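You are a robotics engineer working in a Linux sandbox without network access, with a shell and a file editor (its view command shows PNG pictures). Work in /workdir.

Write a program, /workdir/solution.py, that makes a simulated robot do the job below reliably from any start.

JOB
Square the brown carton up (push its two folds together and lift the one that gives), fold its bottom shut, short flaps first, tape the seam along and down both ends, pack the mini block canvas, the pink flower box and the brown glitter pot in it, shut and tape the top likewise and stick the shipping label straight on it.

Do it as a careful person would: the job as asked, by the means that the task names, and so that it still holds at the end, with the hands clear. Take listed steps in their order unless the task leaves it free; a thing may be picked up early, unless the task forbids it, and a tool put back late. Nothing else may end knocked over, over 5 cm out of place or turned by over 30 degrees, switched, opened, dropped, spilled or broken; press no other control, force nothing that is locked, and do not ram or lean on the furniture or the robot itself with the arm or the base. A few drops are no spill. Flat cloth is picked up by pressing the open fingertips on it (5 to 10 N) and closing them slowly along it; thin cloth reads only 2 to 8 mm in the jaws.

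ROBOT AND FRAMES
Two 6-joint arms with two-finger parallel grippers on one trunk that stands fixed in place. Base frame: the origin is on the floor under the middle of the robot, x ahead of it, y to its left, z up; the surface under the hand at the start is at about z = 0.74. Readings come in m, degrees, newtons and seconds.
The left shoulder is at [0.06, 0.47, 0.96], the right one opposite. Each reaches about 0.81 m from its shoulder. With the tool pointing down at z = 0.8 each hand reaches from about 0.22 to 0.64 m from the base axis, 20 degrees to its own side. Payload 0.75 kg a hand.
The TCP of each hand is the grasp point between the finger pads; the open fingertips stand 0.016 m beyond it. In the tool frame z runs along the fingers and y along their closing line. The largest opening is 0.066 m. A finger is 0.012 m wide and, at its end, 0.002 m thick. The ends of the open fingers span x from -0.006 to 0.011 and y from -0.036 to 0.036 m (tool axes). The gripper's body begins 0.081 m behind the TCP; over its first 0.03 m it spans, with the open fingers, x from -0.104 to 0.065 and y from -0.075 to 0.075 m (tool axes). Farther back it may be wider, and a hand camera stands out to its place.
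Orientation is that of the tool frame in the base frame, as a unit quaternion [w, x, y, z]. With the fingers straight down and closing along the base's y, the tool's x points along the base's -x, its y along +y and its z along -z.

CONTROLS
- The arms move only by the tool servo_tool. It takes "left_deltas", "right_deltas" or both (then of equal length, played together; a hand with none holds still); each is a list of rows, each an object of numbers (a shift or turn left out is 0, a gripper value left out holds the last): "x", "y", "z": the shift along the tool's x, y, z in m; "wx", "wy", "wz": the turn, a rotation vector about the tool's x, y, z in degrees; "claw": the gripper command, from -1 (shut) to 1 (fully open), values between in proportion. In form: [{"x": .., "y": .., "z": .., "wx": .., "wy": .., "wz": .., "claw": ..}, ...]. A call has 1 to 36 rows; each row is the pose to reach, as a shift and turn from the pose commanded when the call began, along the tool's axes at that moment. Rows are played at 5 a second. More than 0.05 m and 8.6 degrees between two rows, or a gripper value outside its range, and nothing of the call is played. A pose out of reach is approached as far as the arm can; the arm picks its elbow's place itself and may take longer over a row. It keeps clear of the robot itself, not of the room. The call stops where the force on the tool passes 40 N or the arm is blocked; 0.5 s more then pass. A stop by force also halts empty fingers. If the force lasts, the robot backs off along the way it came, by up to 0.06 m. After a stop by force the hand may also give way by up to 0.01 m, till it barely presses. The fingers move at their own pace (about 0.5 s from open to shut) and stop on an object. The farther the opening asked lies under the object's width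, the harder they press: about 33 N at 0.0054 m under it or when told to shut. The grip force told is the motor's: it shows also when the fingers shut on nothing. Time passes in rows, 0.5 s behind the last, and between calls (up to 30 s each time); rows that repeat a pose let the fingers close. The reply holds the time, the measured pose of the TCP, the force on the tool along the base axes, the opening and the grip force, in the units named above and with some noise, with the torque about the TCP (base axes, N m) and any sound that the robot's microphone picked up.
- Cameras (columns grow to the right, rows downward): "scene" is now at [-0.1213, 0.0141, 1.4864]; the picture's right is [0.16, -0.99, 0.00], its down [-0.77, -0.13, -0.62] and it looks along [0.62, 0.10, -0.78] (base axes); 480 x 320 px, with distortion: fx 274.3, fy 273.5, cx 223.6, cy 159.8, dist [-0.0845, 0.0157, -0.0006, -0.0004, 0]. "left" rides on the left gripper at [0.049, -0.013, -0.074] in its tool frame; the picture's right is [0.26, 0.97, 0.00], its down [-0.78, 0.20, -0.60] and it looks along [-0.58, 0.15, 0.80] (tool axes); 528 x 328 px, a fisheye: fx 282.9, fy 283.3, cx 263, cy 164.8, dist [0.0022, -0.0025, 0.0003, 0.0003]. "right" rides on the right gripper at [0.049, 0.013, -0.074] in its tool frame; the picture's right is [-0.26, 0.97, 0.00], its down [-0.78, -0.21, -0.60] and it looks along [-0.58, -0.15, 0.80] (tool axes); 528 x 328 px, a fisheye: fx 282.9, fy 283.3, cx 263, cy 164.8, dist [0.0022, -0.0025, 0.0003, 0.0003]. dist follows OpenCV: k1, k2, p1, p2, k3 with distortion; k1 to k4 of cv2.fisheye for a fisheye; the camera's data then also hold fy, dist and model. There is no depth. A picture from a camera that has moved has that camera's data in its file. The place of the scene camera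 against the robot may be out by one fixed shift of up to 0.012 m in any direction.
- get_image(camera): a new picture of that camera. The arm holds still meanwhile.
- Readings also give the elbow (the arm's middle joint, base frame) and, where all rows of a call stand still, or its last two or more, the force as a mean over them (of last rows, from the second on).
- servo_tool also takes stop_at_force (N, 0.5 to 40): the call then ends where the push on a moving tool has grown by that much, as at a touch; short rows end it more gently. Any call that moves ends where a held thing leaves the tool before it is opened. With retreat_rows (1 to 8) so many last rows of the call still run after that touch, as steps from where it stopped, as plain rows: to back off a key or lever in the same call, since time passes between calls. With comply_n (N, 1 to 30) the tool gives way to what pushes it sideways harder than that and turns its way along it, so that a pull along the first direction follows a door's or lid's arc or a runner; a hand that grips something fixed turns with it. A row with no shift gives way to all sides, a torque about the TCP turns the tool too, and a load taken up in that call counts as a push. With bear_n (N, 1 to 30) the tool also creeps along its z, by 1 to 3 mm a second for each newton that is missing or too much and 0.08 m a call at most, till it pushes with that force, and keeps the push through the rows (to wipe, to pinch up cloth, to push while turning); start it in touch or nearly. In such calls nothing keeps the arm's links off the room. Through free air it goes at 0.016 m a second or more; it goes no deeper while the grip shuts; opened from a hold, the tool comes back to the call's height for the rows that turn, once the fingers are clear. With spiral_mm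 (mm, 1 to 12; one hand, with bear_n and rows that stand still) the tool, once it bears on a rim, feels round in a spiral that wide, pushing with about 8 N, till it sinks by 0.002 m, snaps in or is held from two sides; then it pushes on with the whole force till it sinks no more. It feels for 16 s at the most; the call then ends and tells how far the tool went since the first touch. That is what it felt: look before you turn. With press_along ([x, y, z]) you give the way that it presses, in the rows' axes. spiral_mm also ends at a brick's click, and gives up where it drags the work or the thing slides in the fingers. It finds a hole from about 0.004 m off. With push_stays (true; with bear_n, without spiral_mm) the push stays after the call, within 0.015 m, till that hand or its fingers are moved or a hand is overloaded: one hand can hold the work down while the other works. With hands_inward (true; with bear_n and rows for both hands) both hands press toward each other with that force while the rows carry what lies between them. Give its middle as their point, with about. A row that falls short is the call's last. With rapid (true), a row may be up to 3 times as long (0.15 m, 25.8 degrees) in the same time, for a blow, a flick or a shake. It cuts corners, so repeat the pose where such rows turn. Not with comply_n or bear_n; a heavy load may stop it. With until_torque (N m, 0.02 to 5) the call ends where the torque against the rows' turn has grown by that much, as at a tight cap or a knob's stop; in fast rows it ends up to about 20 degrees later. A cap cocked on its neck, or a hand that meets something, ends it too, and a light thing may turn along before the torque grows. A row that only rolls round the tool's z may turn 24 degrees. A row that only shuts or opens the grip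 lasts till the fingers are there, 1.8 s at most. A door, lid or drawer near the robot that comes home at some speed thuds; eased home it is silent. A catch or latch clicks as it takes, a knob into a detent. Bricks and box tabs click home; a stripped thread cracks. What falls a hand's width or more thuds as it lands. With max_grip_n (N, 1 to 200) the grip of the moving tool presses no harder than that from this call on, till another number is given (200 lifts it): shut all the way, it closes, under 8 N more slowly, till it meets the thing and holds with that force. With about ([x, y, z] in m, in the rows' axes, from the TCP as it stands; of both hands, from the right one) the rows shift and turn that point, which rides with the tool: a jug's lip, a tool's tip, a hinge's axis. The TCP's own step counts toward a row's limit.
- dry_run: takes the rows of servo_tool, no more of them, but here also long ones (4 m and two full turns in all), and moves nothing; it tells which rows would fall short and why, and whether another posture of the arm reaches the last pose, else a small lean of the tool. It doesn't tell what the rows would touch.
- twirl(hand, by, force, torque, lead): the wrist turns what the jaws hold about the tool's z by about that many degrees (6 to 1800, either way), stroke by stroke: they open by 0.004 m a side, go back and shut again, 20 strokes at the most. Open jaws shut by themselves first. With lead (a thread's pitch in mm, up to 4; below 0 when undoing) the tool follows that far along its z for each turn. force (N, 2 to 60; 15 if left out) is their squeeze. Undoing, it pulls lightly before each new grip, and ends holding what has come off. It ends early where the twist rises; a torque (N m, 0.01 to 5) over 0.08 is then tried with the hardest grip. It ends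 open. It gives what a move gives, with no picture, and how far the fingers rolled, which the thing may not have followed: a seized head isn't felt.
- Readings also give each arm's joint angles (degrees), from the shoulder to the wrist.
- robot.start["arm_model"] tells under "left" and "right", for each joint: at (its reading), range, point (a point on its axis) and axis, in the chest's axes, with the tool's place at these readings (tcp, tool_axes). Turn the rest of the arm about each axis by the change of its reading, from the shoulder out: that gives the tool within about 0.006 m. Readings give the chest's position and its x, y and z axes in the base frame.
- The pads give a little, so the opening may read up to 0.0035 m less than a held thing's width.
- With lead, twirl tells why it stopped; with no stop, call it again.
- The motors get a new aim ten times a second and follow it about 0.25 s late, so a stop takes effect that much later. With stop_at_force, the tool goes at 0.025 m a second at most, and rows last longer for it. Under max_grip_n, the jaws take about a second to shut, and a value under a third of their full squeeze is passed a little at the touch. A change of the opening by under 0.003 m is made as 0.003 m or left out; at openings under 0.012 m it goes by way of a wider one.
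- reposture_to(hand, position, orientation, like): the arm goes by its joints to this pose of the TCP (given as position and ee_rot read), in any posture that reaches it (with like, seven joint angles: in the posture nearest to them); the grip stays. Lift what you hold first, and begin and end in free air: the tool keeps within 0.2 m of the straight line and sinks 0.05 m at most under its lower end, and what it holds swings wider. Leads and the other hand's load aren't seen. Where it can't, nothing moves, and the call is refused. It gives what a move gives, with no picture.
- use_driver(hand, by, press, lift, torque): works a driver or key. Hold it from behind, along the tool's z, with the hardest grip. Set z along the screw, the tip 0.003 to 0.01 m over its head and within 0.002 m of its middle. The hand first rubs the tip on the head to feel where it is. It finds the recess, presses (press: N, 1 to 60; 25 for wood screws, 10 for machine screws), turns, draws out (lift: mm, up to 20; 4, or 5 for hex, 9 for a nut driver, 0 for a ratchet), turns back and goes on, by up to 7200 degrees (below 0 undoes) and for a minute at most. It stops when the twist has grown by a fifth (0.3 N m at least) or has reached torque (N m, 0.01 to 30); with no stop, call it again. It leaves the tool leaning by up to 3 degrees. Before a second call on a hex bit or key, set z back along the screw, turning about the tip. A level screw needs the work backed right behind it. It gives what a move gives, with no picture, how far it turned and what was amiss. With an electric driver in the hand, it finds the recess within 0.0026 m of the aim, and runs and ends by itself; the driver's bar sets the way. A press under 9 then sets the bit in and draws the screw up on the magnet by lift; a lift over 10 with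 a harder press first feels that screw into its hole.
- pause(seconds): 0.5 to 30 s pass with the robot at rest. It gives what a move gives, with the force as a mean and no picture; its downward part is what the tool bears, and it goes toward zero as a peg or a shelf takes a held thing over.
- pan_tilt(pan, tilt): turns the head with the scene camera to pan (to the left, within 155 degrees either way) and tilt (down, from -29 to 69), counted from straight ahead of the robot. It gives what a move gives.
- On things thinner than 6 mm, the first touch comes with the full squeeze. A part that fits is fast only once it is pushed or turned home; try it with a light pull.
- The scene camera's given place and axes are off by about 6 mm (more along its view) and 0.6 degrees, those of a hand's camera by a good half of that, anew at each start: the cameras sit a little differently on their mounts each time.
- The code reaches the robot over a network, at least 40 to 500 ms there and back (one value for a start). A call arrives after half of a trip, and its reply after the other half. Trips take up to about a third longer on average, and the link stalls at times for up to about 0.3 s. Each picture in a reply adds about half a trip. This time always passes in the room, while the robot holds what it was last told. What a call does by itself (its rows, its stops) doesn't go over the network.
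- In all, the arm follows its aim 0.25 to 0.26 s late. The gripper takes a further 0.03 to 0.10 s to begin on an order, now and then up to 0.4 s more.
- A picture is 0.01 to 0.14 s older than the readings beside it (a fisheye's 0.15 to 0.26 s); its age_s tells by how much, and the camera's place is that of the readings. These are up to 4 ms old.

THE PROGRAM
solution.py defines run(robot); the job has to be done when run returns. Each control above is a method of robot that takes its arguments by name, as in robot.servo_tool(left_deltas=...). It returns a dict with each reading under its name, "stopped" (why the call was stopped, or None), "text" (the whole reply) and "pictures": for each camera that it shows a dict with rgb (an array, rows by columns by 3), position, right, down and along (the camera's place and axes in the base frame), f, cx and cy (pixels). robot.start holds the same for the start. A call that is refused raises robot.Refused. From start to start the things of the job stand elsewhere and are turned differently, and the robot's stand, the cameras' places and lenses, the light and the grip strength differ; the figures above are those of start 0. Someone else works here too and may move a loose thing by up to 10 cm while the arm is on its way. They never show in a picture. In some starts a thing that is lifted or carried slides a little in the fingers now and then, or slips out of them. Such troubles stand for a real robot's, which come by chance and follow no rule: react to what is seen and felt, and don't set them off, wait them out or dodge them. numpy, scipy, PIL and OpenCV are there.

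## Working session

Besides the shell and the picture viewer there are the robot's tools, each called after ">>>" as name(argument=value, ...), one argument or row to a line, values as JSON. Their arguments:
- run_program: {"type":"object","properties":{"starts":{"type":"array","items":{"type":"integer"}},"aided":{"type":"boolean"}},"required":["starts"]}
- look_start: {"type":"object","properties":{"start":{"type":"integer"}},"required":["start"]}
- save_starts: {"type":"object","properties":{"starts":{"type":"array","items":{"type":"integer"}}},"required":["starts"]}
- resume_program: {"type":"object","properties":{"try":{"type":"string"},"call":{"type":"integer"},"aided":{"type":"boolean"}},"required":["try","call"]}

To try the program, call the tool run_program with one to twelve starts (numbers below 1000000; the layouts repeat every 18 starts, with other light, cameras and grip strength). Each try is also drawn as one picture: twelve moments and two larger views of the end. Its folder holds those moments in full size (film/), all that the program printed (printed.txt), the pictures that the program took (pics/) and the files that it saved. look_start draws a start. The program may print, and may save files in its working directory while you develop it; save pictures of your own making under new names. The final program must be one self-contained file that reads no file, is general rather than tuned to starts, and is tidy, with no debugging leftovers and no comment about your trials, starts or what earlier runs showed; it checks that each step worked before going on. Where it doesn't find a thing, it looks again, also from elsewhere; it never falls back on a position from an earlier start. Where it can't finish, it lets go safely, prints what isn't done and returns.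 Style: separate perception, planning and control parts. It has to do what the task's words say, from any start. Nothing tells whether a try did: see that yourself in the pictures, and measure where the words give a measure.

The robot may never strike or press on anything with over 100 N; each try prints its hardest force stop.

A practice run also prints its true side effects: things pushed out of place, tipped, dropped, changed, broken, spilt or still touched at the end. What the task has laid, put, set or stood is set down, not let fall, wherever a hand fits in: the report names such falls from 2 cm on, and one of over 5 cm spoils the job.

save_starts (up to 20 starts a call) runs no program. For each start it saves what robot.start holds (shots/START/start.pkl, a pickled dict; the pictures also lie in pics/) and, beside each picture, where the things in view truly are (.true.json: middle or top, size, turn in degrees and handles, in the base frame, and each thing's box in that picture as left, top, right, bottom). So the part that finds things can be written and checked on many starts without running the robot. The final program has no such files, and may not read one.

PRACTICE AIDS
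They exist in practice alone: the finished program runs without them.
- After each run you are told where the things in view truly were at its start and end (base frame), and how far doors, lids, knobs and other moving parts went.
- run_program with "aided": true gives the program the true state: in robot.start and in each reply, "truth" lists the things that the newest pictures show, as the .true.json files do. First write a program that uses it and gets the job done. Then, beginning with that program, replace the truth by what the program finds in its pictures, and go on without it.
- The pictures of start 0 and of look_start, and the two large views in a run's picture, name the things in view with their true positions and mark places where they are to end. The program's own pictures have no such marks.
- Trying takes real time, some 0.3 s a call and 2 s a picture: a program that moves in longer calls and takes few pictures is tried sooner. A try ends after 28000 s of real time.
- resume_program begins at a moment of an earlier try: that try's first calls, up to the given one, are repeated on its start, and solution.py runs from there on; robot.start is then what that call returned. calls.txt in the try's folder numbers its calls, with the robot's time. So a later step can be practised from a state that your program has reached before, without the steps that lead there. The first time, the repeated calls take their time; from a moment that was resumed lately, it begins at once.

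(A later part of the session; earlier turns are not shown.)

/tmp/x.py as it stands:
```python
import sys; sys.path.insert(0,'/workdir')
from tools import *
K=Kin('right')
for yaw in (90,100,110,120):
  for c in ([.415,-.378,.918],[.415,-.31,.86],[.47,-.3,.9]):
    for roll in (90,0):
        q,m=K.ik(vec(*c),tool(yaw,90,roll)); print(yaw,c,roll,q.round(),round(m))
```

```bash
cd /workdir && cat ed.py && cat mk.sh && ls dev && cat dev/dbg.py dev/x.py dev/x_carry.py
```

```text
def sub(path, a, b, n=1):
    s=open(path).read(); assert s.count(a)>=1,(path,a); open(path,'w').write(s.replace(a,b) if n==0 else s.replace(a,b,n))

import re
def func(path,name,new,indent=''):
    import textwrap
    if indent and not new.startswith(indent): new=textwrap.indent(new,indent)
    s=open(path).read(); m=re.search(rf'^{indent}def {name}\(.*?(?=^\n+(?:{indent}\S|\S)|\Z)',s,re.S|re.M); assert m,name
    open(path,'w').write(s[:m.start()]+new+s[m.end():])
W='src/ways.py'; J='src/job.py'; B='src/bot.py'; D='dev/dbg.py'; S='src/sight.py'
#!/bin/bash
# mk.sh [dev files] : src/*.py (+ dev files) -> solution.py
cd /workdir; : > solution.py; first=1
for f in src/base.py src/things.py src/sight.py src/route.py src/ways.py src/bot.py src/job.py "$@"; do
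  [ -f $f ] || continue; [ $first = 1 ] || printf '\n\n' >> solution.py; first=0; cat $f >> solution.py; done; python3 -m py_compile solution.py
python3 /workdir/chk.py
_state.py
_x.py
collect.py
dbg.py
x.py
x2.py
x_all.py
x_carry.py
import pickle, builtins, time, traceback, base64, zlib
np.set_printoptions(precision=3, suppress=True, linewidth=220)
_LOG = open("log.txt", "w")
def log(*a):
    builtins.print(*a, file=_LOG, flush=True)
class Parts:
    def __init__(self): self.k = 0; self.f = open("rec.00", "wb")
    def write(self, b): self.f.write(b)
    def flush(self):
        self.f.flush()
        if self.f.tell() > 35e6: self.k += 1; self.f.close(); self.f = open(f"rec.{self.k:02d}", "wb")
class Rec:
    """wraps the robot, records all replies"""
    def __init__(self, robot):
        self.r = robot; self.start = robot.start; self.Refused = robot.Refused
        self.f = Parts(); self.n = 0; self.T = {t['name']: t for t in robot.start.get('truth') or []}; self.last={}
        pickle.dump(("start", {}, robot.start), self.f)
    def __getattr__(self, name):
        fn = getattr(self.r, name)
        def call(**k):
            out = fn(**k); self.n += 1
            if name=='get_image': self.last={t['name']: t for t in out.get('truth') or []}
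            self.T.update({t['name']: t for t in out.get('truth') or []})
            o = dict(out)
            if name != 'get_image': o.pop('pictures', None)
            pickle.dump((name, {a: v for a, v in k.items() if 'deltas' not in a}, o), self.f); self.f.flush()
            if out.get('stopped') or 'out of reach' in out['text']: log('   !! call', self.n, 'STOP', (out.get('stopped') or 'short')[:110])
            return out
        return call
    def note(self, *a):
        pickle.dump(("note", {}, a), self.f); self.f.flush()
def st(b, tag="", hands=HANDS):
    s = f"   [{tag}] t={b.now['time']:.0f} n={b.robot.n}"
    for h in hands:
        p, R = b.where(h)[:2]; a = b.aim(h)
        s += f" | {h[0]} {p} e{np.round((p-a[0])*1000)} r{angle_between(R,a[1]):.1f} F{np.round(b.now[h+'_ft_force'])} g{b.gap(h)}"
    log(s, b.heard)
LOCAL={'':(0,-.08175,0),' back wall':(0,.08175,0),' left wall':(.11175,0,0),' right wall':(-.11175,0,0)}
PIV={}
for e,u in (('bottom',-1),('top',1)):
    PIV.update({f' front {e} flap':(0,-.08175,u*.0555),f' back {e} flap':(0,.08175,u*.0555),f' left {e} flap':(.11175,0,u*.052),f' right {e} flap':(-.11175,0,u*.052)})
def truebox(T):
    A,B=[],[]; s=''
    for n,t in sorted(T.items()):
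        k=n.replace('brown carton','')
        if k in LOCAL: A.append(LOCAL[k]); B.append(t['centre'])
        if k in PIV and 'pivot' in t: A.append(PIV[k]); B.append(t['pivot'])
        if 'now' in t and abs(t['now'])>6: s+=f" {''.join(w[0] if w!='bottom' else 'B' for w in k.split())}={t['now']:.0f}"
    if len(A)<3: return None,None,s
    A,B=np.array(A),np.array(B)
    M=Rotation.align_vectors(B-B.mean(0),A-A.mean(0))[0].as_matrix()
    return B.mean(0)-M@A.mean(0),M,s
def against(T,name,a):
    t=T.get({GUN:'red tape gun',LEAFLET:'carton leaflet'}.get(name,name)); s=''
    if isinstance(a,Carton):
        c,M,s=truebox(T)
        if c is None: return s
        yaw=bearing(M[:,0]); s=f' tilt{angle_between(rot(Z,wrap(a.yaw-yaw))@M,a.axes):.0f}'+s
    elif not t: return ''
    elif isinstance(a,Flat): c,yaw=np.array(t['centre'])+.08*heading(t['yaw']),t['yaw']+180; c[2]=TABLE
    else:
        c,yaw=np.array(t['centre']),t['yaw']+(0 if name==GUN else 90)
        if name in ITEMS: c[2]=t['foot_top_z'][0]
        if name==LEAFLET: c=at_height(c-heading(yaw)*.0965,TABLE)
    return f" err{np.round((a.p-c)*1000)} {0 if getattr(a,'round',0) else wrap(a.yaw-yaw,180):.0f}"+s
_locate=locate
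def locate(shot,thing,*a,**k):
    out=_locate(shot,thing,*a,**k); locate.last=(thing,out,shot.view.fisheye); return out
_lf=locate_fallen
def locate_fallen(shot,thing,*a):
    out=_lf(shot,thing,*a); locate.last=(thing,out,True); out[0].tipped and log('   TIPPED'); return out
_best_hug=best_hug
def best_hug(pl,c,up,site):
    t0=time.time(); v,a=_best_hug(pl,c,up,site); log('   hug',up,f'suit{suitability(pl,a[0],site):.1f}',round(v,2),a[0].p[:2],round(a[0].yaw),a[1:],f'{time.time()-t0:.0f}s'); return v,a
_taped=taped
def taped(*a):
    v=_taped(*a); log('   tape',np.round(v*100).astype(int)); return v
_area=area_inside
def area_inside(sh,c,col):
    a=_area(sh,c,col); log('   inside',col,round(a*1e4)); return a
_off=off_seam
def off_seam(*a):
    off_seam.last=_off(*a); return off_seam.last
class Dev(Job):
    loud=False; probe=False
    def spot(self,name,shot,*a,**k):
        out=super().spot(name,shot,*a,**k); old,(t,sc),fe=locate.last; self.bot.robot.note('spot',name,type(old).__name__,tuple(old),tuple(t),sc)
        log(f"   see n={self.bot.robot.n} {name[-6:]}{'*' if fe else ''} {t.p[:2]} {t.yaw:.0f} s{sc:.2f}"+against(self.bot.robot.last,name,t)+('' if out else ' MISS'))
        return out
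    def true_held(self):
        P=self.bot.where('right'); g=self.bot.robot.last.get('red tape gun')
        if not g: return None
        c=P.R.T@(g['centre']-P.p); d=P.R.T@(np.array(g['centre'])-g['handles'][0])
        return Gun(c,tool(0,math.degrees(math.atan2(d[2],-d[0]))).T)
    def look_at_gun(self,*a):
        ok=super().look_at_gun(); a=self.true_held()
        if a: self.bot.robot.note('held',tuple(a),tuple(self.bot.where('right'))[:2])
        log('   gun slip',np.round(self.slip*(1000,1,1)),round(self.drift*1000),a and f"true lean {math.degrees(math.atan2(a.R[2,0],-a.R[0,0]))-35:.0f} {np.round((a.R.T@a.p+Gun.GRIP)*1000)}"); return ok
    def sure(self,*a):
        v=super().sure(*a); log(f'   sure {v:.2f}',truebox(self.bot.robot.last)[2]); return v
    def recognise(self,*c):
        super().recognise(*c); t=self.carton; log(f"   recognised n={self.bot.robot.n} {getattr(t,'up','flat')} {t.p[:2]} {t.yaw:.0f} a{getattr(t,'angle',0):.0f}"+against(self.bot.robot.last,CARTON,t)); return t
    def recover(self):
        import sys; e=sys.exc_info()[1]; isinstance(e,Trouble) or log(traceback.format_exc()); log(f'TROUBLE n={self.bot.robot.n} t={self.bot.now["time"]:.0f}',e); print('trouble:',str(e)[:60]); super().recover(); log(f'   recovered n={self.bot.robot.n}')
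    def roll(self,places,*a):
        h=super().roll(places,*a); P=self.bot.where('right'); c=self.carton; r=P.p+P.R@Gun.held(*self.slip,self.pry).at(Gun.ROLLER)-c.at(0,0,LID); e=places[-1]
        log('   roll',np.round(e,3),'->',np.round(vec(r@c.along,r@np.cross(c.along,Z),r[2])*1000),np.round(self.bot.now['right_ft_force']),f"g{self.bot.gap('right')*1e4-218:.0f}p{self.pry:.0f}{'k%.0f'%(self.slack*1e3) if self.slack else ''}"*int(e[0]>.12),h.replace('heard: ',' '))
        if self.bot.robot.T:
            if e[1:4]==(-.018,77,6) or (len(e)>3 and e[3]==-5 and (len(places)>1 or e[1]==-.052)) or 'snap' in h: tp(self)
        self.e=e
        return h
    def steer(self):
        d=self.drift; super().steer(); self.bot.robot.note('seam',self.e,tuple(self.carton),self.slip,self.drift,self.pry)
        log(f"   roll steer -> [n{off_seam.last*1e3:.0f} d{self.drift*1e3:.0f}] []")
        if self.bot.robot.T: tp(self)
    def feel_table(self,h,p):
        v=super().feel_table(h,p); log('   lift',h,round(v*1000,1)); return v
    def follow(self,plan,**k):
        for i,l in enumerate(plan):
            super().follow([l],**k)
            if self.loud: st(self.bot,f'leg{i}',list(l.ways))
    def choose(self,options,make,ignore=()):
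        options=list(options)
        t0=time.time(); v,a=self.planner.best(options,make,ignore); log('   choose',round(v,2),[x.p[:2].tolist()+[round(x.yaw)] if hasattr(x,'yaw') else x for x in a],f'{time.time()-t0:.0f}s')
        return super().choose([(0,*a)],make,ignore)
    def make_room(self):
        if BLOB and getattr(self,'roomy',0): return
        super().make_room(); self.roomy=1; self.save('open')
    def peek(self,tag='',cam='scene'):
        self.bot.picture(cam); c,M,s=truebox(self.bot.robot.last); log('   peek',tag,c,s)
    def save(self,tag):
        d={k:v for k,v in vars(self).items() if k not in('bot','planner') and not callable(v)}
        def enc(v): return {k:enc(x) for k,x in v.items()} if isinstance(v,dict) else [enc(x) for x in v] if isinstance(v,list) else ('@',type(v).__name__,tuple(v)) if hasattr(v,'_fields') else v
        pickle.dump(dict(n=self.bot.robot.n+BASE,vars=enc(d),obst=list(self.planner.things),arms={h:np.r_[a.offset,a.shoulder-Arm(h).shoulder,a.mount] for h,a in self.bot.arms.items()}),open(f'state_{tag}.pkl','wb'))
    def restore(self,blob):
        S=pickle.loads(zlib.decompress(base64.b64decode(blob)))
        def dec(v): return {k:dec(x) for k,x in v.items()} if isinstance(v,dict) else [dec(x) for x in v] if isinstance(v,list) else globals()[v[1]](*v[2]) if isinstance(v,tuple) and v and isinstance(v[0],str) and v[0]=='@' else v
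        vars(self).update(dec(S['vars'])); self.bot.arms.update({h:Arm(h,e) for h,e in S['arms'].items()})
        for n,t in self.things.items():
            if n in S['obst']: self.note(n,t)
    def do(self,*names):
        for n in names:
            n,*arg=n.split(':'); tag=n+''.join('_'+a.split()[-1] for a in arg); tag+='2'*(tag in self.save.__func__.__dict__); self.save.__func__.__dict__[tag]=1
            self.save(tag); log(f"== {tag} t={self.bot.now['time']:.0f} n={self.bot.robot.n}")
            try: self.attempt(getattr(self,n),*arg)
            except Trouble as e: log('GAVE UP',e); print('GAVE UP',n); return
            except Exception: log(traceback.format_exc()); print('CRASH',n); return
        self.save('end'); log(f"== end t={self.bot.now['time']:.0f} n={self.bot.robot.n}")
BASE=0; BLOB=None
def start(robot):
    j=Dev(Rec(robot))
    if BLOB: j.restore(BLOB)
    return j
ALL=['look_round','square','turn_up:bottom','fold_short_flaps','fold_long_flaps','tape','turn_up:top']+['pack:'+n for n in ITEMS]+['fold_short_flaps','fold_long_flaps','tape','take_label','stick_label']
def tp(j,tag=''):
    j.bot.picture('scene'); T=j.bot.robot.T; c,M,s=truebox(j.bot.robot.last); g=T['red tape gun']; P=j.bot.where('right')
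    G=Gun.held(*j.slip,j.pry).placed(P.p,P.R); d=np.array(g['centre'])-g['handles'][0]; d0=G.R@vec(.087,.0184,0)
    R=rot(unit(np.cross(d0,d)),math.degrees(math.acos(min(1,unit(d0)@unit(d)))))@G.R
    r=np.array(g['centre'])+R@Gun.ROLLER-c; a=M[:,0]
    j.bot.robot.note('tp',c,M,r)
    log('   TP',tag,'box',np.round(c*1000),f'yaw{bearing(a):.1f} up{np.round(M[:2,2]*57)} roller',np.round(vec(r@a,r@np.cross(a,Z),r[2]-LID)*1000),f'tilt{math.degrees(math.asin(-R[2,0])):.0f} |d|{np.linalg.norm(d)*1000:.0f}',' '.join(w for w in s.split() if 'tf' in w),j.bot.listen())
def sq(j,tag=''):
    j.bot.picture('scene'); T=j.bot.robot.last; w=T.get('brown carton back wall'); r=T.get('brown carton'); o=''
    for h in HANDS:
        o+=f" | {h[0]} e{np.round((j.bot.where(h).p-j.bot.aim(h).p)*1000)}"
    log('  SQ',tag,'a',w and round(180-w['now']),r and np.round(np.array(r['centre'])*1000),r and r['yaw'],o)
def slow(j,plan,every=2,tag=''):
    for k,l in enumerate(plan):
        n=max(map(len,l.ways.values()))
        for i in range(0,n,every):
            Job.follow(j,[Leg({h:P[i:i+every] for h,P in l.ways.items()},dict(l.pace,hold=0))],despite=SPRINGING); j.bot.picture('scene'); c,M,s=truebox(j.bot.robot.last)
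            log(f'  {tag}{k}.{i}',None if c is None else f'{np.round(c*1000)} y{bearing(M[:,0]):.0f} up{np.round(M[:2,2]*57)}',s,*[f"|{h[0]} e{np.round((j.bot.where(h).p-j.bot.aim(h).p)*1000)}" for h in l.ways])
TRIES=4
def run(robot):
    j=start(robot); j.do(*ALL)
def run(robot):
    j=start(robot); j.do('look_round')
    x,y,yaw=TAPING.places[0]; c=Carton.resting(vec(x,y,0),yaw,'bottom')
    tr=j.bot.travel; out=[]
    for k in range(14):
        pace=(1.0,0.35)[k%2]
        try:
            j.take_gun(); s0=j.slip[0]
            j.bot.travel=lambda h,s,g: tr(h,s,g,pace)
            j.approach(taping(c,j.slip))
            j.bot.travel=tr
            lost=j.bot.gap('right')<0.01
            j.look_at_gun()
            out.append(f"{'FS'[k%2]}{'LOST' if lost else round((j.slip[0]-s0)*1000)}")
            log('CARRY',k,pace,lost)
            if lost: j.recover()
            else: j.lay_gun(j.gun_home); j.park('right')
        except Trouble as e:
            j.bot.travel=tr; log('T',e); out.append('T:'+str(e)[:30]); j.recover()
            if 'nowhere' in str(e): break
    print(*out)
```

```bash
cd /workdir && sed -n 1,420p src/job.py
```

```text
# ======================================================================================
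# The job
# ======================================================================================

# Where each hand's camera looks at the flat carton from, and how the hand is rolled, to show the errors of all joints.
CALIBRATION_EYES = {
    "right": [((0.27, -0.40, 1.03), 60), ((0.25, -0.32, 0.98), -60), ((0.24, -0.16, 0.99), 60), ((0.48, -0.21, 1.0), 30),
              ((0.45, -0.15, 1.04), -30), ((0.33, -0.25, 1.1), 0), ((0.42, -0.45, 0.98), 0), ((0.46, -0.45, 0.93), -60)],
    "left": [((0.32, 0.15, 0.99), -60), ((0.39, 0.09, 1.06), -60), ((0.23, 0.04, 1.0), -60), ((0.24, 0.01, 1.03), 60),
             ((0.34, 0.05, 1.0), 0), ((0.51, 0.10, 0.99), 30), ((0.42, 0.10, 0.95), -30), ((0.30, 0.10, 1.12), 90)]}
MIDDLE = vec(0.48, -0.15, TABLE)
TRIES = 5
MISHAPS = Trouble, ValueError, LookupError, cv2.error  # the latter come of pictures that show nothing to work on


class Worker:
    """Looks for things, and takes the hands along plans."""

    def __init__(self, robot):
        self.bot = Bot(robot)
        self.planner = Planner(self.bot.arms)
        self.table, self.head, self.things, self.pot_fell = {}, np.zeros(6), {}, False

    @property
    def carton(self):
        return self.things[CARTON]

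    def note(self, name, thing):
        self.things[name] = thing
        self.planner.things[name] = thing.blocks()
        return thing

    def shot(self, camera):
        view = self.bot.picture(camera)
        if camera in HANDS:
            return Shot(view.on_arm(self.bot.arms[camera]), self.table[camera])
        arms = [self.planner.body(hand, self.bot.posture(hand), self.bot.gap(hand)) for hand in HANDS]
        return Shot(view.moved(self.head), self.table[camera], arms)

    def spot(self, name, shot, span=0.12, turn=24):
        """The thing if the shot shows it, else None."""
        if name == POT and self.pot_fell and shot.view.fisheye:
            thing, score = locate_fallen(shot, self.things[name], span)
        else:
            thing, score = locate(shot, self.things[name], span, turn)
        return self.note(name, thing) if score > 0.3 else None

    def find(self, name, span=0.12, turn=24):
        """Looks for a thing with the head, then with the hands out of the way, then with the hands' cameras."""
        if self.spot(name, self.shot("scene"), span, turn):
            return self.things[name]
        self.park()
        if self.spot(name, self.shot("scene"), max(span, 0.3), 90):
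            return self.things[name]
        for hand, x in itertools.product(HANDS, (0.3, 0.45)):
            pose = looking(hand, vec(x, 0.3 * SIDE[hand] - 0.1, 1.12), at_height(self.things[name].p, TABLE))
            if hand in self.table and self.planner.worth([leg(**{hand: pose})]) > 0:
                self.go(hand, [pose])
                pale = [self.things[other] for other in (LEAFLET, LABEL) if other != name and other in self.planner.things]
                found = self.spot(name, self.shot(hand).without(pale), 0.25, 90)
                self.park(hand)
                if found:
                    return found
        raise Trouble(f"the {name} is nowhere to be seen")

    def sure(self, thing, *rivals):
        """How far the head's picture shows a thing rather than any of its rivals."""
        shot = self.shot("scene").masked(thing.colour)
        return min(favours(shot, thing, rival) for rival in rivals)

    def recognise(self, *cartons):
        """Looks which of these the carton is like now; in doubt it has the side up that it should."""
        shot, up = self.shot("scene"), self.carton.up
        fits = [locate(shot, carton, 0.12, 32) for carton in cartons]
        return self.note(CARTON, max(fits, key=lambda fit: fit[1] + 0.06 * (up in ("front", "top") and fit[0].up == up))[0])

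    def back_off(self, hand, *offsets):
        """Shifts a hand as far as it reaches."""
        with contextlib.suppress(Trouble):
            self.bot.shift(hand, *offsets, step=0.015)

    def lift_out(self):
        """If the right hand reaches down into the carton, takes it straight up out of it."""
        aim, box = self.bot.aim("right"), self.carton.blocks()[0]
        if aim.R[2, 2] < -0.85 and box.distance(aim.p[None])[0] < 0:
            if not len(self.planner.load["right"]):
                self.bot.grip("right", OPEN)
            self.back_off("right", Z * (corners(box)[:, 2].max() + 0.06 - aim.p[2]))

    def let_go(self):
        """Takes the empty hands off whatever they touch, and parks them."""
        hands = [hand for hand in HANDS if not len(self.planner.load[hand])]
        for hand in hands:
            if self.planner.clearance(hand, [self.bot.posture(hand)], OPEN) < 0.015:
                back = -self.bot.aim(hand).R[:, 2] * 0.03
                self.back_off(hand, back + Z * 0.005, back + Z * 0.06)
        self.park(*hands)

    def go(self, hand, poses):
        """Takes the hand round all things to the first of the poses, in a posture that suits the others too."""
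        bot, planner = self.bot, self.planner
        end, gap = planner.track(hand, poses, bot.posture(hand)).joints[0], poses[0].gap
        other = planner.body(OTHER[hand], bot.posture(OTHER[hand]), OPEN)
        bot.mind_wrist(hand)
        for again in range(6 if bot.arms[hand].margin(end) > -2 else 0):
            why = bot.travel(hand, planner.route(hand, bot.posture(hand), end, OPEN if gap is None else gap, other), gap)
            if not why and np.abs(bot.readings(hand) + bot.arms[hand].offset - end).max() < 8:
                return
            bot.resync(hand)
            if again % 2 and not bot.now["stopped"] and planner.clearance(hand, [bot.posture(hand), end], OPEN) > 0.06:
                with contextlib.suppress(Trouble):
                    bot.swing_to(hand, end)
        raise Trouble(f"the {hand} hand does not get to {np.round(poses[0].p, 2)}")

    def park(self, *hands):
        for hand in hands or HANDS:
            if np.linalg.norm(self.bot.aim(hand).p - HOME[hand].p) > 0.01:
                self.go(hand, [HOME[hand]])

    def approach(self, plan):
        for hand, poses in joined(plan).items():
            self.go(hand, poses)

    def follow(self, plan, **options):
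        """Takes the hands through the legs of a plan."""
        for ways, pace in plan:
            why = self.bot.move(**ways, **pace, **options)
            if why:
                raise Trouble(f"a hand was stopped ({why})")

    def choose(self, options, make, ignore=()):
        """The plan for the best of the options."""
        value, arguments = self.planner.best(options, make, ignore)
        if value < -0.5:
            raise Trouble("the hands have no room or no reach for it")
        return arguments

    def begin(self, name, make):
        """Brings the hands to the start of the plan make(thing), and returns the plan unless the thing has moved meanwhile."""
        for _ in range(4):
            old = self.find(name)
            self.approach(make(old))
            thing = self.spot(name, self.shot("scene")) or old
            if moved(old, thing) < 0.012:
                return make(thing)
            self.park()
        raise Trouble(f"the {name} keeps moving")


class Job(Worker):
    """The steps of the job; each ends with a check that it has worked."""

    def __init__(self, robot):
        super().__init__(robot)
        self.slip = self.gun_home = self.taken = self.label_skew = None
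        self.gape = self.drift = self.sidestep = self.pry = self.slack = self.easy_gap = 0.0
        self.failures, self.shown = 0, {}

    def attempt(self, step, *arguments):
        """Does a step, and again after a failure, from hands that are empty and clear."""
        for self.failures in range(TRIES):
            try:
                return step(*arguments)
            except MISHAPS as trouble:
                last = trouble
                self.recover()
        raise last

    @property
    def aside(self):
        """Once a step has failed twice, it is aimed a little to either side."""
        return (0, 0, 0.007, -0.007, 0)[self.failures]

    def recover(self):
        for action in (self.withdraw_gun, self.lift_out, self.put_item_back, self.let_go, self.put_gun_back, self.park,
                       lambda: self.find(CARTON, 0.25, 56)):
            with contextlib.suppress(*MISHAPS):
                action()

    def look_round(self):
        """Finds the things on the table, and how the arms and the cameras are off."""
        self.bot.call("pan_tilt", pan=-10, tilt=48)
        self.planner.things["unseen"] = [Block.spanning((0.62, -1, 0), (1, 1, 1.0)), Block.spanning((0, -1, 0), (1, 1, 0.84))]
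        self.park()
        self.table["scene"] = table_colour([self.bot.picture("scene")])
        self.things = {CARTON: Flat(MIDDLE, 90), GUN: Gun.lying(MIDDLE - Y * 0.33, 0),
                       LABEL: Label(at_height(MIDDLE + Y * 0.3, Label.FED), 0), LEAFLET: Leaflet(MIDDLE + X * 0.18, 0)}
        self.things.update({name: Item(MIDDLE + Y * 0.25, 0, name) for name in ITEMS})
        self.spot(LEAFLET, self.shot("scene"), 0.22, 32)
        self.calibrate()
        shot = self.shot("scene")
        self.spot(LEAFLET, shot)
        for name in (GUN, LABEL) + ITEMS:
            if not self.spot(name, shot, 0.3, 90 if name in ITEMS else 60):
                self.find(name, 0.4, 90)
        del self.planner.things["unseen"]

    def calibrate(self):
        for _ in range(3):
            flat, views = self.find(CARTON, 0.26, 60), {hand: [] for hand in HANDS}
            for hand, eyes in CALIBRATION_EYES.items():
                for eye, roll in eyes:
                    pose = looking(hand, vec(*eye), flat.p, roll)
                    if self.planner.worth([leg(**{hand: pose})], ("unseen",)) > 0:
                        self.go(hand, [pose])
                        views[hand].append(self.bot.picture(hand))
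                self.park(hand)
                self.table[hand] = table_colour(views[hand])
            scene = Shot(self.bot.picture("scene"), self.table["scene"])
            if moved(flat, self.find(CARTON)) < 0.005:
                shots = {hand: [Shot(view, self.table[hand]) for view in views[hand]] for hand in HANDS}
                arms, head, fit = calibrate(flat, scene, shots)
                if fit > 0.55:
                    self.bot.arms.update(arms)
                    self.head = head
                    return
        raise Trouble("the cameras' pictures do not agree")

    def make_room(self):
        """Moves things that are in the way, and slides the flat carton to where both hands get at its folds."""
        if crowded(self.find(GUN, turn=60)):
            self.take_gun()
            self.put_gun_back()
        for _ in range(4):
            flat = self.find(CARTON)
            goal, room = clearing(self.planner, flat, [self.find(name, turn=90) for name in ITEMS])
            blocking = [self.things[name] for name in ITEMS if leeway(self.things[name], *room) < 0.008]
            for item in sorted(blocking, key=lambda item: -item.p[1]):
                self.move_item("left", item.name, [(cost, p, yaw) for cost, p, yaw in OUT_OF_THE_WAY
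                                                   if leeway(item._replace(p=p, yaw=yaw), *room) > 0.025])
            if moved(flat, goal) > 0.01:
                self.drag_carton(goal)
            elif not blocking:
                return

    def drag_carton(self, goal):
        """One hand hardly turns the carton as it slides it, so for a turn both take part if they can."""
        turn = abs(wrap(goal.yaw - self.carton.yaw))
        options = [(lean / 100 + 0.5 * (turn > 12), lean, {"right": 0.0}) for lean in (0, 6, 12)]
        if turn > 12 and isinstance(self.carton, Flat):
            options += [(0, 12, {"left": spot, "right": spot - 0.23}) for spot in (0.13, 0.155)]
        how = self.choose(options, lambda *how: dragging(self.carton, goal, *how), (CARTON, "table"))
        self.follow(self.begin(CARTON, lambda carton: dragging(carton, goal, *how))[1:])
        self.note(CARTON, goal)
        self.park()
        self.find(CARTON)

    def take_item(self, hand, name, how_for):
        """Grips an item; how_for(item) tells how, and that is returned."""
        for _ in range(4):
            old = self.find(name, turn=90)
            how = how_for(old)
            self.approach(picking(hand, old, *how))
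            item = self.spot(name, self.shot(hand), 0.035, 12)
            if item and item.tipped == old.tipped and moved(old, item) < 0.02:
                self.follow(picking(hand, item, *how)[1:])
                self.bot.grip(hand, 0.0, 7, item.squeeze)
                if self.holds(hand, item):
                    grasp = grasp_of(item, *how)._replace(gap=None)
                    self.taken = hand, item, grasp
                    self.planner.load[hand] = (corners(item.blocks()[0]) - grasp.p) @ grasp.R
                    del self.planner.things[name]
                    return how
                self.release(hand)
            self.park(hand)
        raise Trouble(f"the {hand} hand gets no hold of the {name}")

    def holds(self, hand, item):
        return abs(self.bot.gap(hand) + 0.002 - item.size[1]) < 0.007

    def release(self, hand, rise=0.07):
        self.taken, self.planner.load[hand] = None, np.zeros((0, 3))
        self.bot.grip(hand, OPEN, 4)
        self.bot.shift(hand, Z * rise, step=0.018)

    def put_item_back(self):
        """If a hand was stopped with an item, sets that down where it was taken."""
        if self.taken:
            hand, item, grasp = self.taken
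            self.bot.call("pause", seconds=1.0)
            if self.bot.gap(hand) > 0.02:
                self.go(hand, [shifted(grasp, Z * 0.048)])
                self.follow([leg(**{hand: grasp}, step=0.012, hold=2)])
            elif item.name == POT:
                self.pot_fell = True
            self.note(item.name, item)
            self.release(hand)

    def move_item(self, hand, name, places):
        goals = []

        def how_for(item):
            value, (goal, *how) = moving(self.planner, hand, item, places)
            if value < -0.5:
                raise Trouble(f"the {hand} hand has no room or no reach for the {name}")
            goals.append(goal)
            return how

        how = self.take_item(hand, name, how_for)
        self.follow(carrying(hand, self.things[name], goals[-1], *how))
        self.note(name, goals[-1])
        self.release(hand)
        self.park(hand)

    def square(self):
        """Squares the carton up. After a failure it is first pressed flat again, and the right fold is met higher or lower."""
        if self.failures:
            self.gape = max(self.gape, 0.0022 * (self.carton.angle > 0))
            self.drag_carton(Flat(at_height(self.carton.p + Y * 0.03 * sin(self.carton.angle), TABLE), self.carton.yaw))
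        self.make_room()
        gape = self.gape + (0, 0.0007, -0.0007, 0.002, 0)[self.failures]
        options = [(abs(spot) * 3 + k / 10, spot, SQUARING_GOAL + by)
                   for spot in (0, 0.02, -0.02, 0.035, -0.035) for k, by in enumerate((ZERO, Y * 0.015, -Y * 0.012, -X * 0.015))]
        spot, goal = self.choose(options, lambda *how: squaring(self.carton, *how), ("table", CARTON))
        plan, flat = self.begin(CARTON, lambda flat: squaring(flat, spot, goal, gape=gape)), self.carton
        try:
            self.follow(plan[:1])
            lifts = [self.feel_table(hand, plan[1].ways[hand][0]) for hand in HANDS]
            self.open_up(flat, squaring(flat, spot, goal, lifts, gape)[2:])
            self.note(CARTON, Carton.opened(goal, 90, 88))
        finally:
            self.let_go()
            self.recognise(flat, *(Carton.opened(goal, 90, angle) for angle in range(15, 101, 8)))
        if self.carton.angle < 68:
            raise Trouble("the carton does not stay square")

    def open_up(self, flat, plan):
        try:
            self.follow(plan[:3], despite=STRAINING)
            if self.sure(Carton.opened(flat.fold, flat.yaw, 30), tilted(flat, 12), flat) < 0.1:
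                raise Trouble("the right fold does not give")
            self.follow(plan[3:], despite=STRAINING)
        except Trouble:
            self.back_off("left", Z * 0.005, heading(flat.yaw) * 0.04 + Z * 0.05)
            self.follow(unhooking(self.bot.aim("right"), flat.yaw), despite=SPRINGING)
            raise

    def feel_table(self, hand, pose):
        """How much higher than reckoned the table is for a hand that should just touch it in this pose."""
        self.follow([leg(**{hand: shifted(pose, Z * 0.01)}, step=0.012, hold=2)])
        force = self.bot.now[hand + "_ft_force"][2]
        for z in np.arange(0.006, -0.012, -0.002):
            self.follow([leg(**{hand: shifted(pose, Z * z)}, hold=1)])
            rise = self.bot.now[hand + "_ft_force"][2] - max(force, 3)
            if rise > 7:
                return max(self.bot.where(hand).p[2] - pose.p[2], z + rise / 4500)
        raise Trouble(f"the {hand} hand does not feel the table")

    def shift_carton(self, up, site, least=-0.5):
        """Lifts the carton by its ends and sets it down at a site, with that side up; not if that is worth less than least."""
        carton = self.find(CARTON)
        value, (goal, *how) = best_hug(self.planner, carton, up, site)
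        if value < least:
            return False
        plan = self.begin(CARTON, lambda carton: hugging(carton, goal, *how))
        try:
            self.follow(plan)
            self.note(CARTON, goal)
        finally:
            self.let_go()
            self.recognise(goal, carton._replace(angle=90))
        return True

    def turn_over(self):
        """Gives the carton a quarter turn; if the hands hardly reach for that, they first bring it to a better place."""
        up = NEXT_UP[self.carton.up]
        site = LYING if up == "front" else FOLDING
        if self.shift_carton(up, site, 0.2):
            return
        if up == "front":
            self.shift_carton("bottom", FOLDING)
        elif apart(self.carton.p, LYING_SPOT) > 0.04:
            self.drag_carton(Carton.resting(LYING_SPOT, 92, self.carton.up, self.carton.angle, self.carton.flaps))
        if not self.shift_carton(up, site):
            raise Trouble("the hands have no room or no reach to turn the carton over")

    def turn_up(self, up):
        for _ in range(5):
            if self.carton.up != up:
                self.turn_over()
        if self.carton.up != up:
            raise Trouble("the carton does not turn over")

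    def straighten(self, site):
        """Brings the carton to a site, which also squares it, unless it stands square and well placed there already."""
        carton = self.find(CARTON)
        astray = min(apart(carton.p, place) for place in site.places) > 0.04
        if astray or abs(carton.angle - 90) > 5 or suitability(self.planner, carton, site) < 0.35:
            self.shift_carton(carton.up, site)

    def short_flaps(self):
        return dict(zip(HANDS, self.carton.flaps[self.carton.upper, "short"]))

    def note_short_flap(self, side, angle):
        return self.note(CARTON, self.carton.folded("short", *{**self.short_flaps(), side: angle}.values()))

    def push_short_flap(self, side):
        """Pushes a short flap in; where it jams, the carton shears or slides instead."""
        self.follow(self.begin(CARTON, lambda carton: folding_short(carton, side)), despite=SPRINGING)
        old = self.note_short_flap(side, 45)
        carton = self.recognise(*(old._replace(angle=angle) for angle in ((60, 75, 90, 105, 120) if old.limp else [90])))
        if moved(old, carton) > 0.04 or abs(carton.angle - 89) > 5:
            self.note_short_flap(side, 0)
            raise Trouble(f"the {side} short flap does not give")
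        self.note(CARTON, carton._replace(angle=90))
        self.note_short_flap(side, 55)

    def fold_short_flaps(self):
        """Pushes each short flap in and creases it, unless that has been done."""
        self.straighten(FOLDING)
        for side in HANDS:
            if self.short_flaps()[side] < 50:
                self.push_short_flap(side)
        self.park("left")
        for side in reversed(HANDS):
            if self.short_flaps()[side] < 90:
                self.follow(self.begin(CARTON, lambda carton: creasing(carton, SIDE[side]))[1:], despite=SPRINGING)
                self.note_short_flap(side, 96)
        self.park()
        carton, shot = self.find(CARTON), self.shot("scene")
```

```bash
cd /workdir && sed -n 420,790p src/job.py
```

```text
        carton, shot = self.find(CARTON), self.shot("scene")
        angles = [short_flap_angle(shot, carton, SIDE[side]) for side in HANDS]
        if min(angles) < 85 and self.failures < 2:
            self.note(CARTON, carton.folded("short", *angles))
            raise Trouble("a short flap does not stay folded")

    def fold_long_flaps(self):
        self.straighten(TAPING)
        self.follow(self.begin(CARTON, folding_long)[1:], despite=SPRINGING)
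        old = self.note(CARTON, self.carton.folded("long", 48, 48))
        self.park()
        carton = self.find(CARTON)
        doubt = 0.3 * (moved(old, carton) > 0.03)
        if self.sure(carton, carton.folded("long", 0, 48), carton.folded("long", 0, 0)) < doubt:
            self.note(CARTON, carton.folded("long", 0, 0))
            raise Trouble("the long flaps are not folded in")

    def hold_shut(self):
        self.follow(self.begin(CARTON, pressing_shut))
        if self.bot.where("left").p[2] - self.bot.aim("left").p[2] > 0.01:
            raise Trouble("the long flaps do not go down")
        self.note(CARTON, self.carton.folded("long", 90, 90))

    def carry_gun(self, slip):
        """Takes note of how the gun has slipped in the right hand, or with None that it has left it."""
        self.slip = slip
        if slip is None:
            self.bot.bear("right")
            self.planner.load["right"] = np.zeros((0, 3))
        else:
            held = Gun.held(*slip)
            self.bot.bear("right", Gun.WEIGHT, held.at(Gun.CENTRE), held.at(Gun.ROLLER))
            self.planner.load["right"] = np.vstack([block.points(0.03) for block in held.blocks()])
            self.planner.things.pop(GUN, None)

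    def look_at_gun(self):
        """Looks how the gun lies in the hand."""
        self.carry_gun(gun_slip(self.shot("scene"), self.bot.where("right"), self.slip))

    def has_gun(self, shot):
        """Whether the gun lies in the hand so that it can be worked with."""
        return self.slip[1] < 8 and seated(shot, self.bot.where("right"))

    def take_gun(self):
        for _ in range(5):
            old = self.find(GUN, turn=60)
            self.approach(taking_gun(old))
            gun = self.spot(GUN, self.shot("right"), 0.035, 12)
            if gun and moved(old, gun) < 0.02:
                self.gun_home = self.gun_home or gun
                gun = gun.nudged(gun.R[:, 0] * ((old.p - gun.p) @ gun.R[:, 0] / 2 + 0.003))
                self.follow(taking_gun(gun)[1:])
                self.bot.shift("right", Z * np.clip((self.bot.now["right_ft_force"][2] - 8) / 2500, 0, 0.003))
                self.bot.grip("right", 0.0, 4)
                self.carry_gun(np.zeros(3))
                stopped = self.bot.shift("right", Z * 0.035, step=0.012, hold=1)
                self.look_at_gun()
                if not stopped and self.slip[0] < 0.009 and self.has_gun(self.shot("right")):
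                    return
                self.lay_gun(gun)
            self.park("right")
        raise Trouble("the right hand gets no hold of the tape gun")

    def lay_gun(self, place):
        if self.bot.gap("right") > 0.01:
            self.approach(laying_down(place, *self.slip))
            self.look_at_gun()
            plan = laying_down(place, *self.slip)
            self.follow(plan[:2])
            self.carry_gun(None)
            self.follow(plan[2:], despite=SPRINGING)
            self.note(GUN, place)
        self.carry_gun(None)
        self.note(GUN, self.things[GUN])
        self.bot.grip("right", 0.053, 3)
        self.back_off("right", Z * 0.1)

    def withdraw_gun(self):
        """If the hand was stopped with the gun at the carton, draws it off until the tape tears; the other holds on."""
        if self.slip is not None and not isinstance(self.carton, Flat):
            s, z = self.roller()
            if abs(s) < END + 0.04 and -0.08 < z < 0.03:
                if not self.bot.push["left"].any():
                    with contextlib.suppress(Trouble):
                        self.follow(pressing_corner(self.carton))
                out = self.carton.along * np.sign(s)
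                for by in (out * 0.03 * (z < 0), Z * (max(0.0, -z) + 0.06), Z * 0.03 - out * 0.13):
                    self.back_off("right", by)

    def put_gun_back(self):
        """Lays the gun where it lay; while the carton has yet to be turned over, no nearer to it than leaves room for that."""
        if self.slip is None:
            return
        aside = np.clip(self.gun_home.p[1] + 0.5, 0, 0.08) if self.carton.up != "top" else 0.0
        place = self.gun_home.nudged((0, -aside, 0))
        for _ in range(3):
            if self.slip is not None:
                self.lay_gun(place)
            self.park("right")
            gun = self.find(GUN, turn=60)
            if apart(gun.p, place.p) < 0.03 and abs(wrap(gun.yaw - place.yaw)) < 18:
                return
            self.take_gun()
        raise Trouble("the tape gun is not back in its place")

    def roll(self, places, step=0.006):
        """Takes the gun's roller through places; returns what was heard meanwhile."""
        self.bot.listen()
        aimed = self.carton._replace(p=self.carton.at(-self.slack, self.sidestep - self.drift, 0))
        poses = [rolling(aimed, Gun.held(*self.slip, self.pry), *place) for place in places]
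        self.follow([leg(right=poses, step=step, turn=4, hold=2)])
        return self.bot.listen()

    def gun_at(self, pose):
        return Gun.held(*self.slip, self.pry).placed(pose.p, pose.R)

    def roller(self):
        """How far along the seam and above the lid the gun's roller is, going by the arm's readings."""
        p = self.gun_at(self.bot.where("right")).at(Gun.ROLLER) - self.carton.at(0, 0, LID)
        return p @ self.carton.along, p[2]

    def steer(self):
        """Looks how far across the seam the roller is from where it is aimed, to allow for that from now on."""
        shot = self.shot("right")
        if self.roller()[1] > 0 and not self.has_gun(shot):
            raise Trouble("the tape gun has slipped in the hand")
        aimed = (self.gun_at(self.bot.aim("right")).at(Gun.ROLLER) - self.carton.p) @ np.cross(self.carton.along, Z)
        seen = off_seam(shot, self.carton, self.gun_at(self.bot.where("right")))
        self.drift += np.clip(seen - aimed - self.drift, -0.012, 0.012)

    def roll_up(self):
        """Presses the roller on the right end until tape is heard to come off, and rolls up step by step.

        Where the gun gives, the hand follows up to keep its push.
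        """
        self.roll(TAPE_WAY["come"], 0.015)
        heard = ""
        for way in ("touch", "insist", "climb"):
            for s, *rest in TAPE_WAY[way]:
                if way != "insist" or "rip" not in heard:
                    heard += self.roll([(s + np.clip(ROLLED + self.roller()[0] - 0.008, 0, 0.008), *rest)])
        if (self.bot.where("right").p - self.bot.aim("right").p) @ self.carton.along > 0.025:
            raise Trouble("the carton gives way to the tape gun")

    def start_strip(self):
        """Rolls up the right end and onto the lid; again, more to one side, unless the tape is heard to run over the edge."""
        for self.sidestep in (0.0, -0.007, 0.007):
            self.roll_up()
            heard = self.roll(TAPE_WAY["mount"])
            if "rip" in heard and "snap" not in heard:
                return
            self.roll(TAPE_WAY["hover"][-1:], 0.015)
            self.steer()
        raise Trouble("the tape does not stick")

    def pried(self):
        """By how many degrees the gun has turned in the hand, going by how far it has forced the jaws open."""
        return max(0.0, self.bot.gap("right") - self.easy_gap) * Gun.PRYING

    def roll_along(self, places):
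        """Rolls along the seam, allowing for how far the gun hangs back."""
        self.pry = -np.clip(self.pried() - 1.35, 0, 7)
        self.steer()
        self.roll(places)

    def follow_up(self):
        """Keeps the push on the left end where the gun gives: the hand rolls as far as its jaws are pried, else it shifts."""
        lever = 0.0016
        give = self.pry * lever + self.slack + np.clip(ROLLED - self.slack - self.roller()[0], -2 * lever, 6 * lever)
        self.pry = np.clip(give / lever, 0, min(self.pried() + 3, MOST_PRY))
        self.slack = np.clip(give - self.pry * lever, 0, 0.01)

    def roll_down(self):
        """Rolls down the left end step by step.

        That is done again until tape is heard to come off all the way, and from lower if the roller hung on the edge.
        """
        options = [(0, 18), (0.1, 22), (0.3, 26), (0.5, 30), (0.8, 34)]
        tilt, = self.choose(options, lambda tilt: taping(self.carton, self.slip, tilt), (CARTON,))
        self.pry = lower = 0.0
        for again in range(4):
            way = descent(tilt, self.pried(), lower)
            if again:
                self.roll([(way[0][0], self.roller()[1], *way[0][2:])])
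            self.roll(way[:3])
            heard = ""
            for k in range(3, len(way)):
                if self.roller()[0] > END - 0.02:
                    self.follow_up()
                    heard += self.roll([descent(tilt, self.pried(), lower)[k]])
            s, z = self.roller()
            if s < END - 0.02:
                lower, self.slack, self.pry = lower + 0.012, 0.0, 0.0
            elif z > -0.036:
                lower, self.slack = lower + 0.007, 0.0
            elif again and "rip" in heard:
                return
            self.steer()

    def lay_tape(self):
        """Rolls tape up the right end, along the seam and down the left end, while the left hand holds the carton."""
        if moved(self.carton, self.find(CARTON)) > 0.03:
            raise Trouble("the carton has moved under the hand")
        self.approach(taping(self.carton, self.slip))
        self.pry = self.slack = self.drift = self.sidestep = 0.0
        self.roll(TAPE_WAY["hover"], 0.015)
        self.easy_gap = self.bot.gap("right")
        self.look_at_gun()
        self.steer()
        self.start_strip()
        self.bot.shift("left", Z * 0.03 + self.carton.along * 0.015, step=0.01)
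        self.follow([leg(left=holding_corner(self.carton, 0.03))])
        for place in TAPE_WAY["cross"]:
            self.roll_along([place])
        self.look_at_gun()
        self.follow(pressing_corner(self.carton))
        self.roll_along(TAPE_WAY["round"])
        self.roll_down()
        self.cut_tape()
        self.back_off("left", Z * 0.025 + self.carton.along * 0.02)
        self.park("left")

    def cut_tape(self):
        """Raises the gun's handle until its blade is heard to cut, and takes the gun away."""
        with contextlib.suppress(Trouble):
            for place in TAPE_WAY["cut"]:
                if "snap" in self.roll([place]):
                    break
        self.pry = self.slack = self.drift = self.sidestep = 0.0
        self.roll(TAPE_WAY["leave"], 0.015)

    def is_taped(self):
        """Whether the flaps stay shut, and tape shows all along the seam and on both ends."""
        carton, across = self.find(CARTON), np.cross(self.carton.along, Z)
        shot = self.shot("scene")
        found = [taped(shot, np.array([carton.at(s, 0, LID) for s in np.linspace(-0.1, 0.1, 11)]), across)]
        options = [(abs(far - 0.14) + abs(high - 0.06), far, high) for far in (0.14, 0.11, 0.17) for high in (0.06, 0.1, 0.14)]
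        for hand in HANDS:
            self.approach(at_tails(carton, hand, *self.choose(options, lambda *how: at_tails(carton, hand, *how))))
            tail = np.array([carton.at(SIDE[hand] * END, 0, LID - z) for z in np.arange(0.012, 0.08, 0.006)])
            found.append(taped(self.shot(hand), tail, across))
            self.park(hand)
        length = 7 if self.failures < 2 else 5
        return found[0].min() > 0.2 and all(tail[:2].min() > 0.35 and tail[:length].min() > 0.13 for tail in found[1:])

    def tape(self):
        self.straighten(TAPING)
        self.hold_shut()
        self.take_gun()
        self.lay_tape()
        self.put_gun_back()
        if not self.is_taped():
            raise Trouble("the tape is not all on")

    def is_packed(self, name):
        """Whether the right hand's camera sees more of an item's colour in the carton than before."""
        carton = self.find(CARTON)
        self.approach(over_opening(carton))
        shot = self.shot("right")
        self.park("right")
        shown = {item: area_inside(shot, carton, self.things[item].colour) for item in ITEMS}
        packed = shown[name] > self.shown.get(name, 0.0) + 0.0011
        if packed:
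            self.shown = shown
        return packed

    def free_item(self, name):
        """If the left hand has no room at an item, moves its nearest neighbour away; and takes it off the carton's place."""
        item, things = self.find(name, turn=90), self.planner.things
        if self.planner.best(grasp_options(item), lambda *how: picking("left", item, *how), (name,))[0] < 0.1:
            neighbours = [other for other in (CARTON, *ITEMS) if other != name and other in things]
            nearest = min(neighbours, key=lambda other: nearness(item.blocks(), things[other]))
            if nearest == CARTON:
                self.shift_carton("top", away_from(item))
            else:
                self.move_item("left", nearest, OUT_OF_THE_WAY)
        if nearness(item.blocks(), WORK_ROOM) < 0:
            self.move_item("left", name, OUT_OF_THE_WAY)

    def pack(self, name):
        """The left hand passes an item on by way of the table, and the right one sets it into the carton."""
        def how_for(item):
            turn = 15 - item.yaw if item.round else 180 * round((15 - item.yaw) / 180)
            return self.choose([(0, turn, STOWING_LEAN)], lambda *how: picking("right", item, *how), ITEMS)

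        if self.failures:
            if self.is_packed(name):
                self.planner.things.pop(name, None)
                return
            self.free_item(name)
        self.straighten(PACKING)
        for other in ITEMS:
            if other != name and other in self.planner.things and nearness(self.find(other, turn=90).blocks(), RELAY_ROOM) < 0:
                self.move_item("left", other, OUT_OF_THE_WAY)
        self.move_item("left", name, relays(self.planner, self.things[name]))
        self.take_item("right", name, how_for)
        start = self.bot.aim("right")
        self.follow([leg(right=shifted(start, Z * 0.04), step=0.012),
                     leg(right=start._replace(p=at_height(start.p, self.carton.p[2] + LEGS + 0.06)))])
        plan = stowing(self.find(CARTON), self.things[name], self.aside)
        self.follow(plan)
        self.release("right", (plan[0].ways["right"][0].p - self.bot.aim("right").p)[2])
        if not self.is_packed(name):
            raise Trouble(f"the {name} is not seen in the carton")

    def grip_label(self, skew):
        """Grips the label's free end; less far in if the jaws have caught the feeder's edge as well."""
        self.follow(self.begin(LABEL, lambda label: taking_label(label, skew))[1:2])
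        for bite in LABEL_BITES:
            self.follow(taking_label(self.things[LABEL], skew, bite)[2:3], despite=SPRINGING)
            self.bot.grip("left", 0.0, 4)
            if self.bot.gap("left") < 0.0022:
                return self.things[LABEL]
            self.bot.grip("left", 0.018)
        raise Trouble("the jaws do not get the label alone")

    def take_label(self):
        self.straighten(LABELLING)
        label = self.find(LABEL)
        skew, = self.choose([(k / 10, -7.5 * k) for k in range(6)], lambda skew: taking_label(label, skew), (LABEL,))
        label = self.grip_label(skew)
        self.follow(taking_label(label, skew)[3:], despite=SPRINGING)
        if locate(self.shot("scene"), label, 0.02, 8)[1] > 0.3:
            raise Trouble("the label is still on its feeder")
        hanging = [heading(label.yaw) * far + heading(label.yaw + 90) * side - Z * sag
                   for side in (-0.04, 0.04) for far, sag in ((0.05, 0.03), (0.1, 0.0), (0.08, 0.07))]
        self.label_skew, self.planner.load["left"] = skew, np.array(hanging) @ self.bot.aim("left").R

    def stick_label(self):
        if self.label_skew is not None:
            plan = self.begin(CARTON, lambda carton: labelling(label_on(carton), self.label_skew))
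            self.label_skew, self.planner.load["left"] = None, np.zeros((0, 3))
            self.follow(plan, despite=SPRINGING)
        self.park()
        carton = self.find(CARTON)
        self.note(LABEL, label_on(carton))
        label = self.spot(LABEL, self.shot("scene"), 0.04, 20)
        if not label or abs(wrap(label.yaw - carton.yaw)) > 6:
            raise Trouble("the label is not seen straight on the carton")

    def steps(self):
        """Each step: what it is called, its method and its arguments."""
        def shutting(end):
            return [(f"fold the short {end} flaps", self.fold_short_flaps), (f"fold the long {end} flaps", self.fold_long_flaps),
                    (f"tape the {end}", self.tape)]

        return [("find the things", self.look_round), ("square the carton up", self.square),
                ("stand it bottom up", self.turn_up, "bottom"), *shutting("bottom"), ("turn it over", self.turn_up, "top"),
                *((f"pack the {name}", self.pack, name) for name in ITEMS), *shutting("top"),
                ("take the label", self.take_label), ("stick the label on", self.stick_label)]


def run(robot):
    job = Job(robot)
    steps = job.steps()
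    for k, (_, *step) in enumerate(steps):
        try:
            job.attempt(*step)
        except MISHAPS as trouble:
            print(f"Stopped, because {trouble}. Not done: " + ", ".join(words for words, *_ in steps[k:]) + ".")
            return
    print("The job is done.")
```

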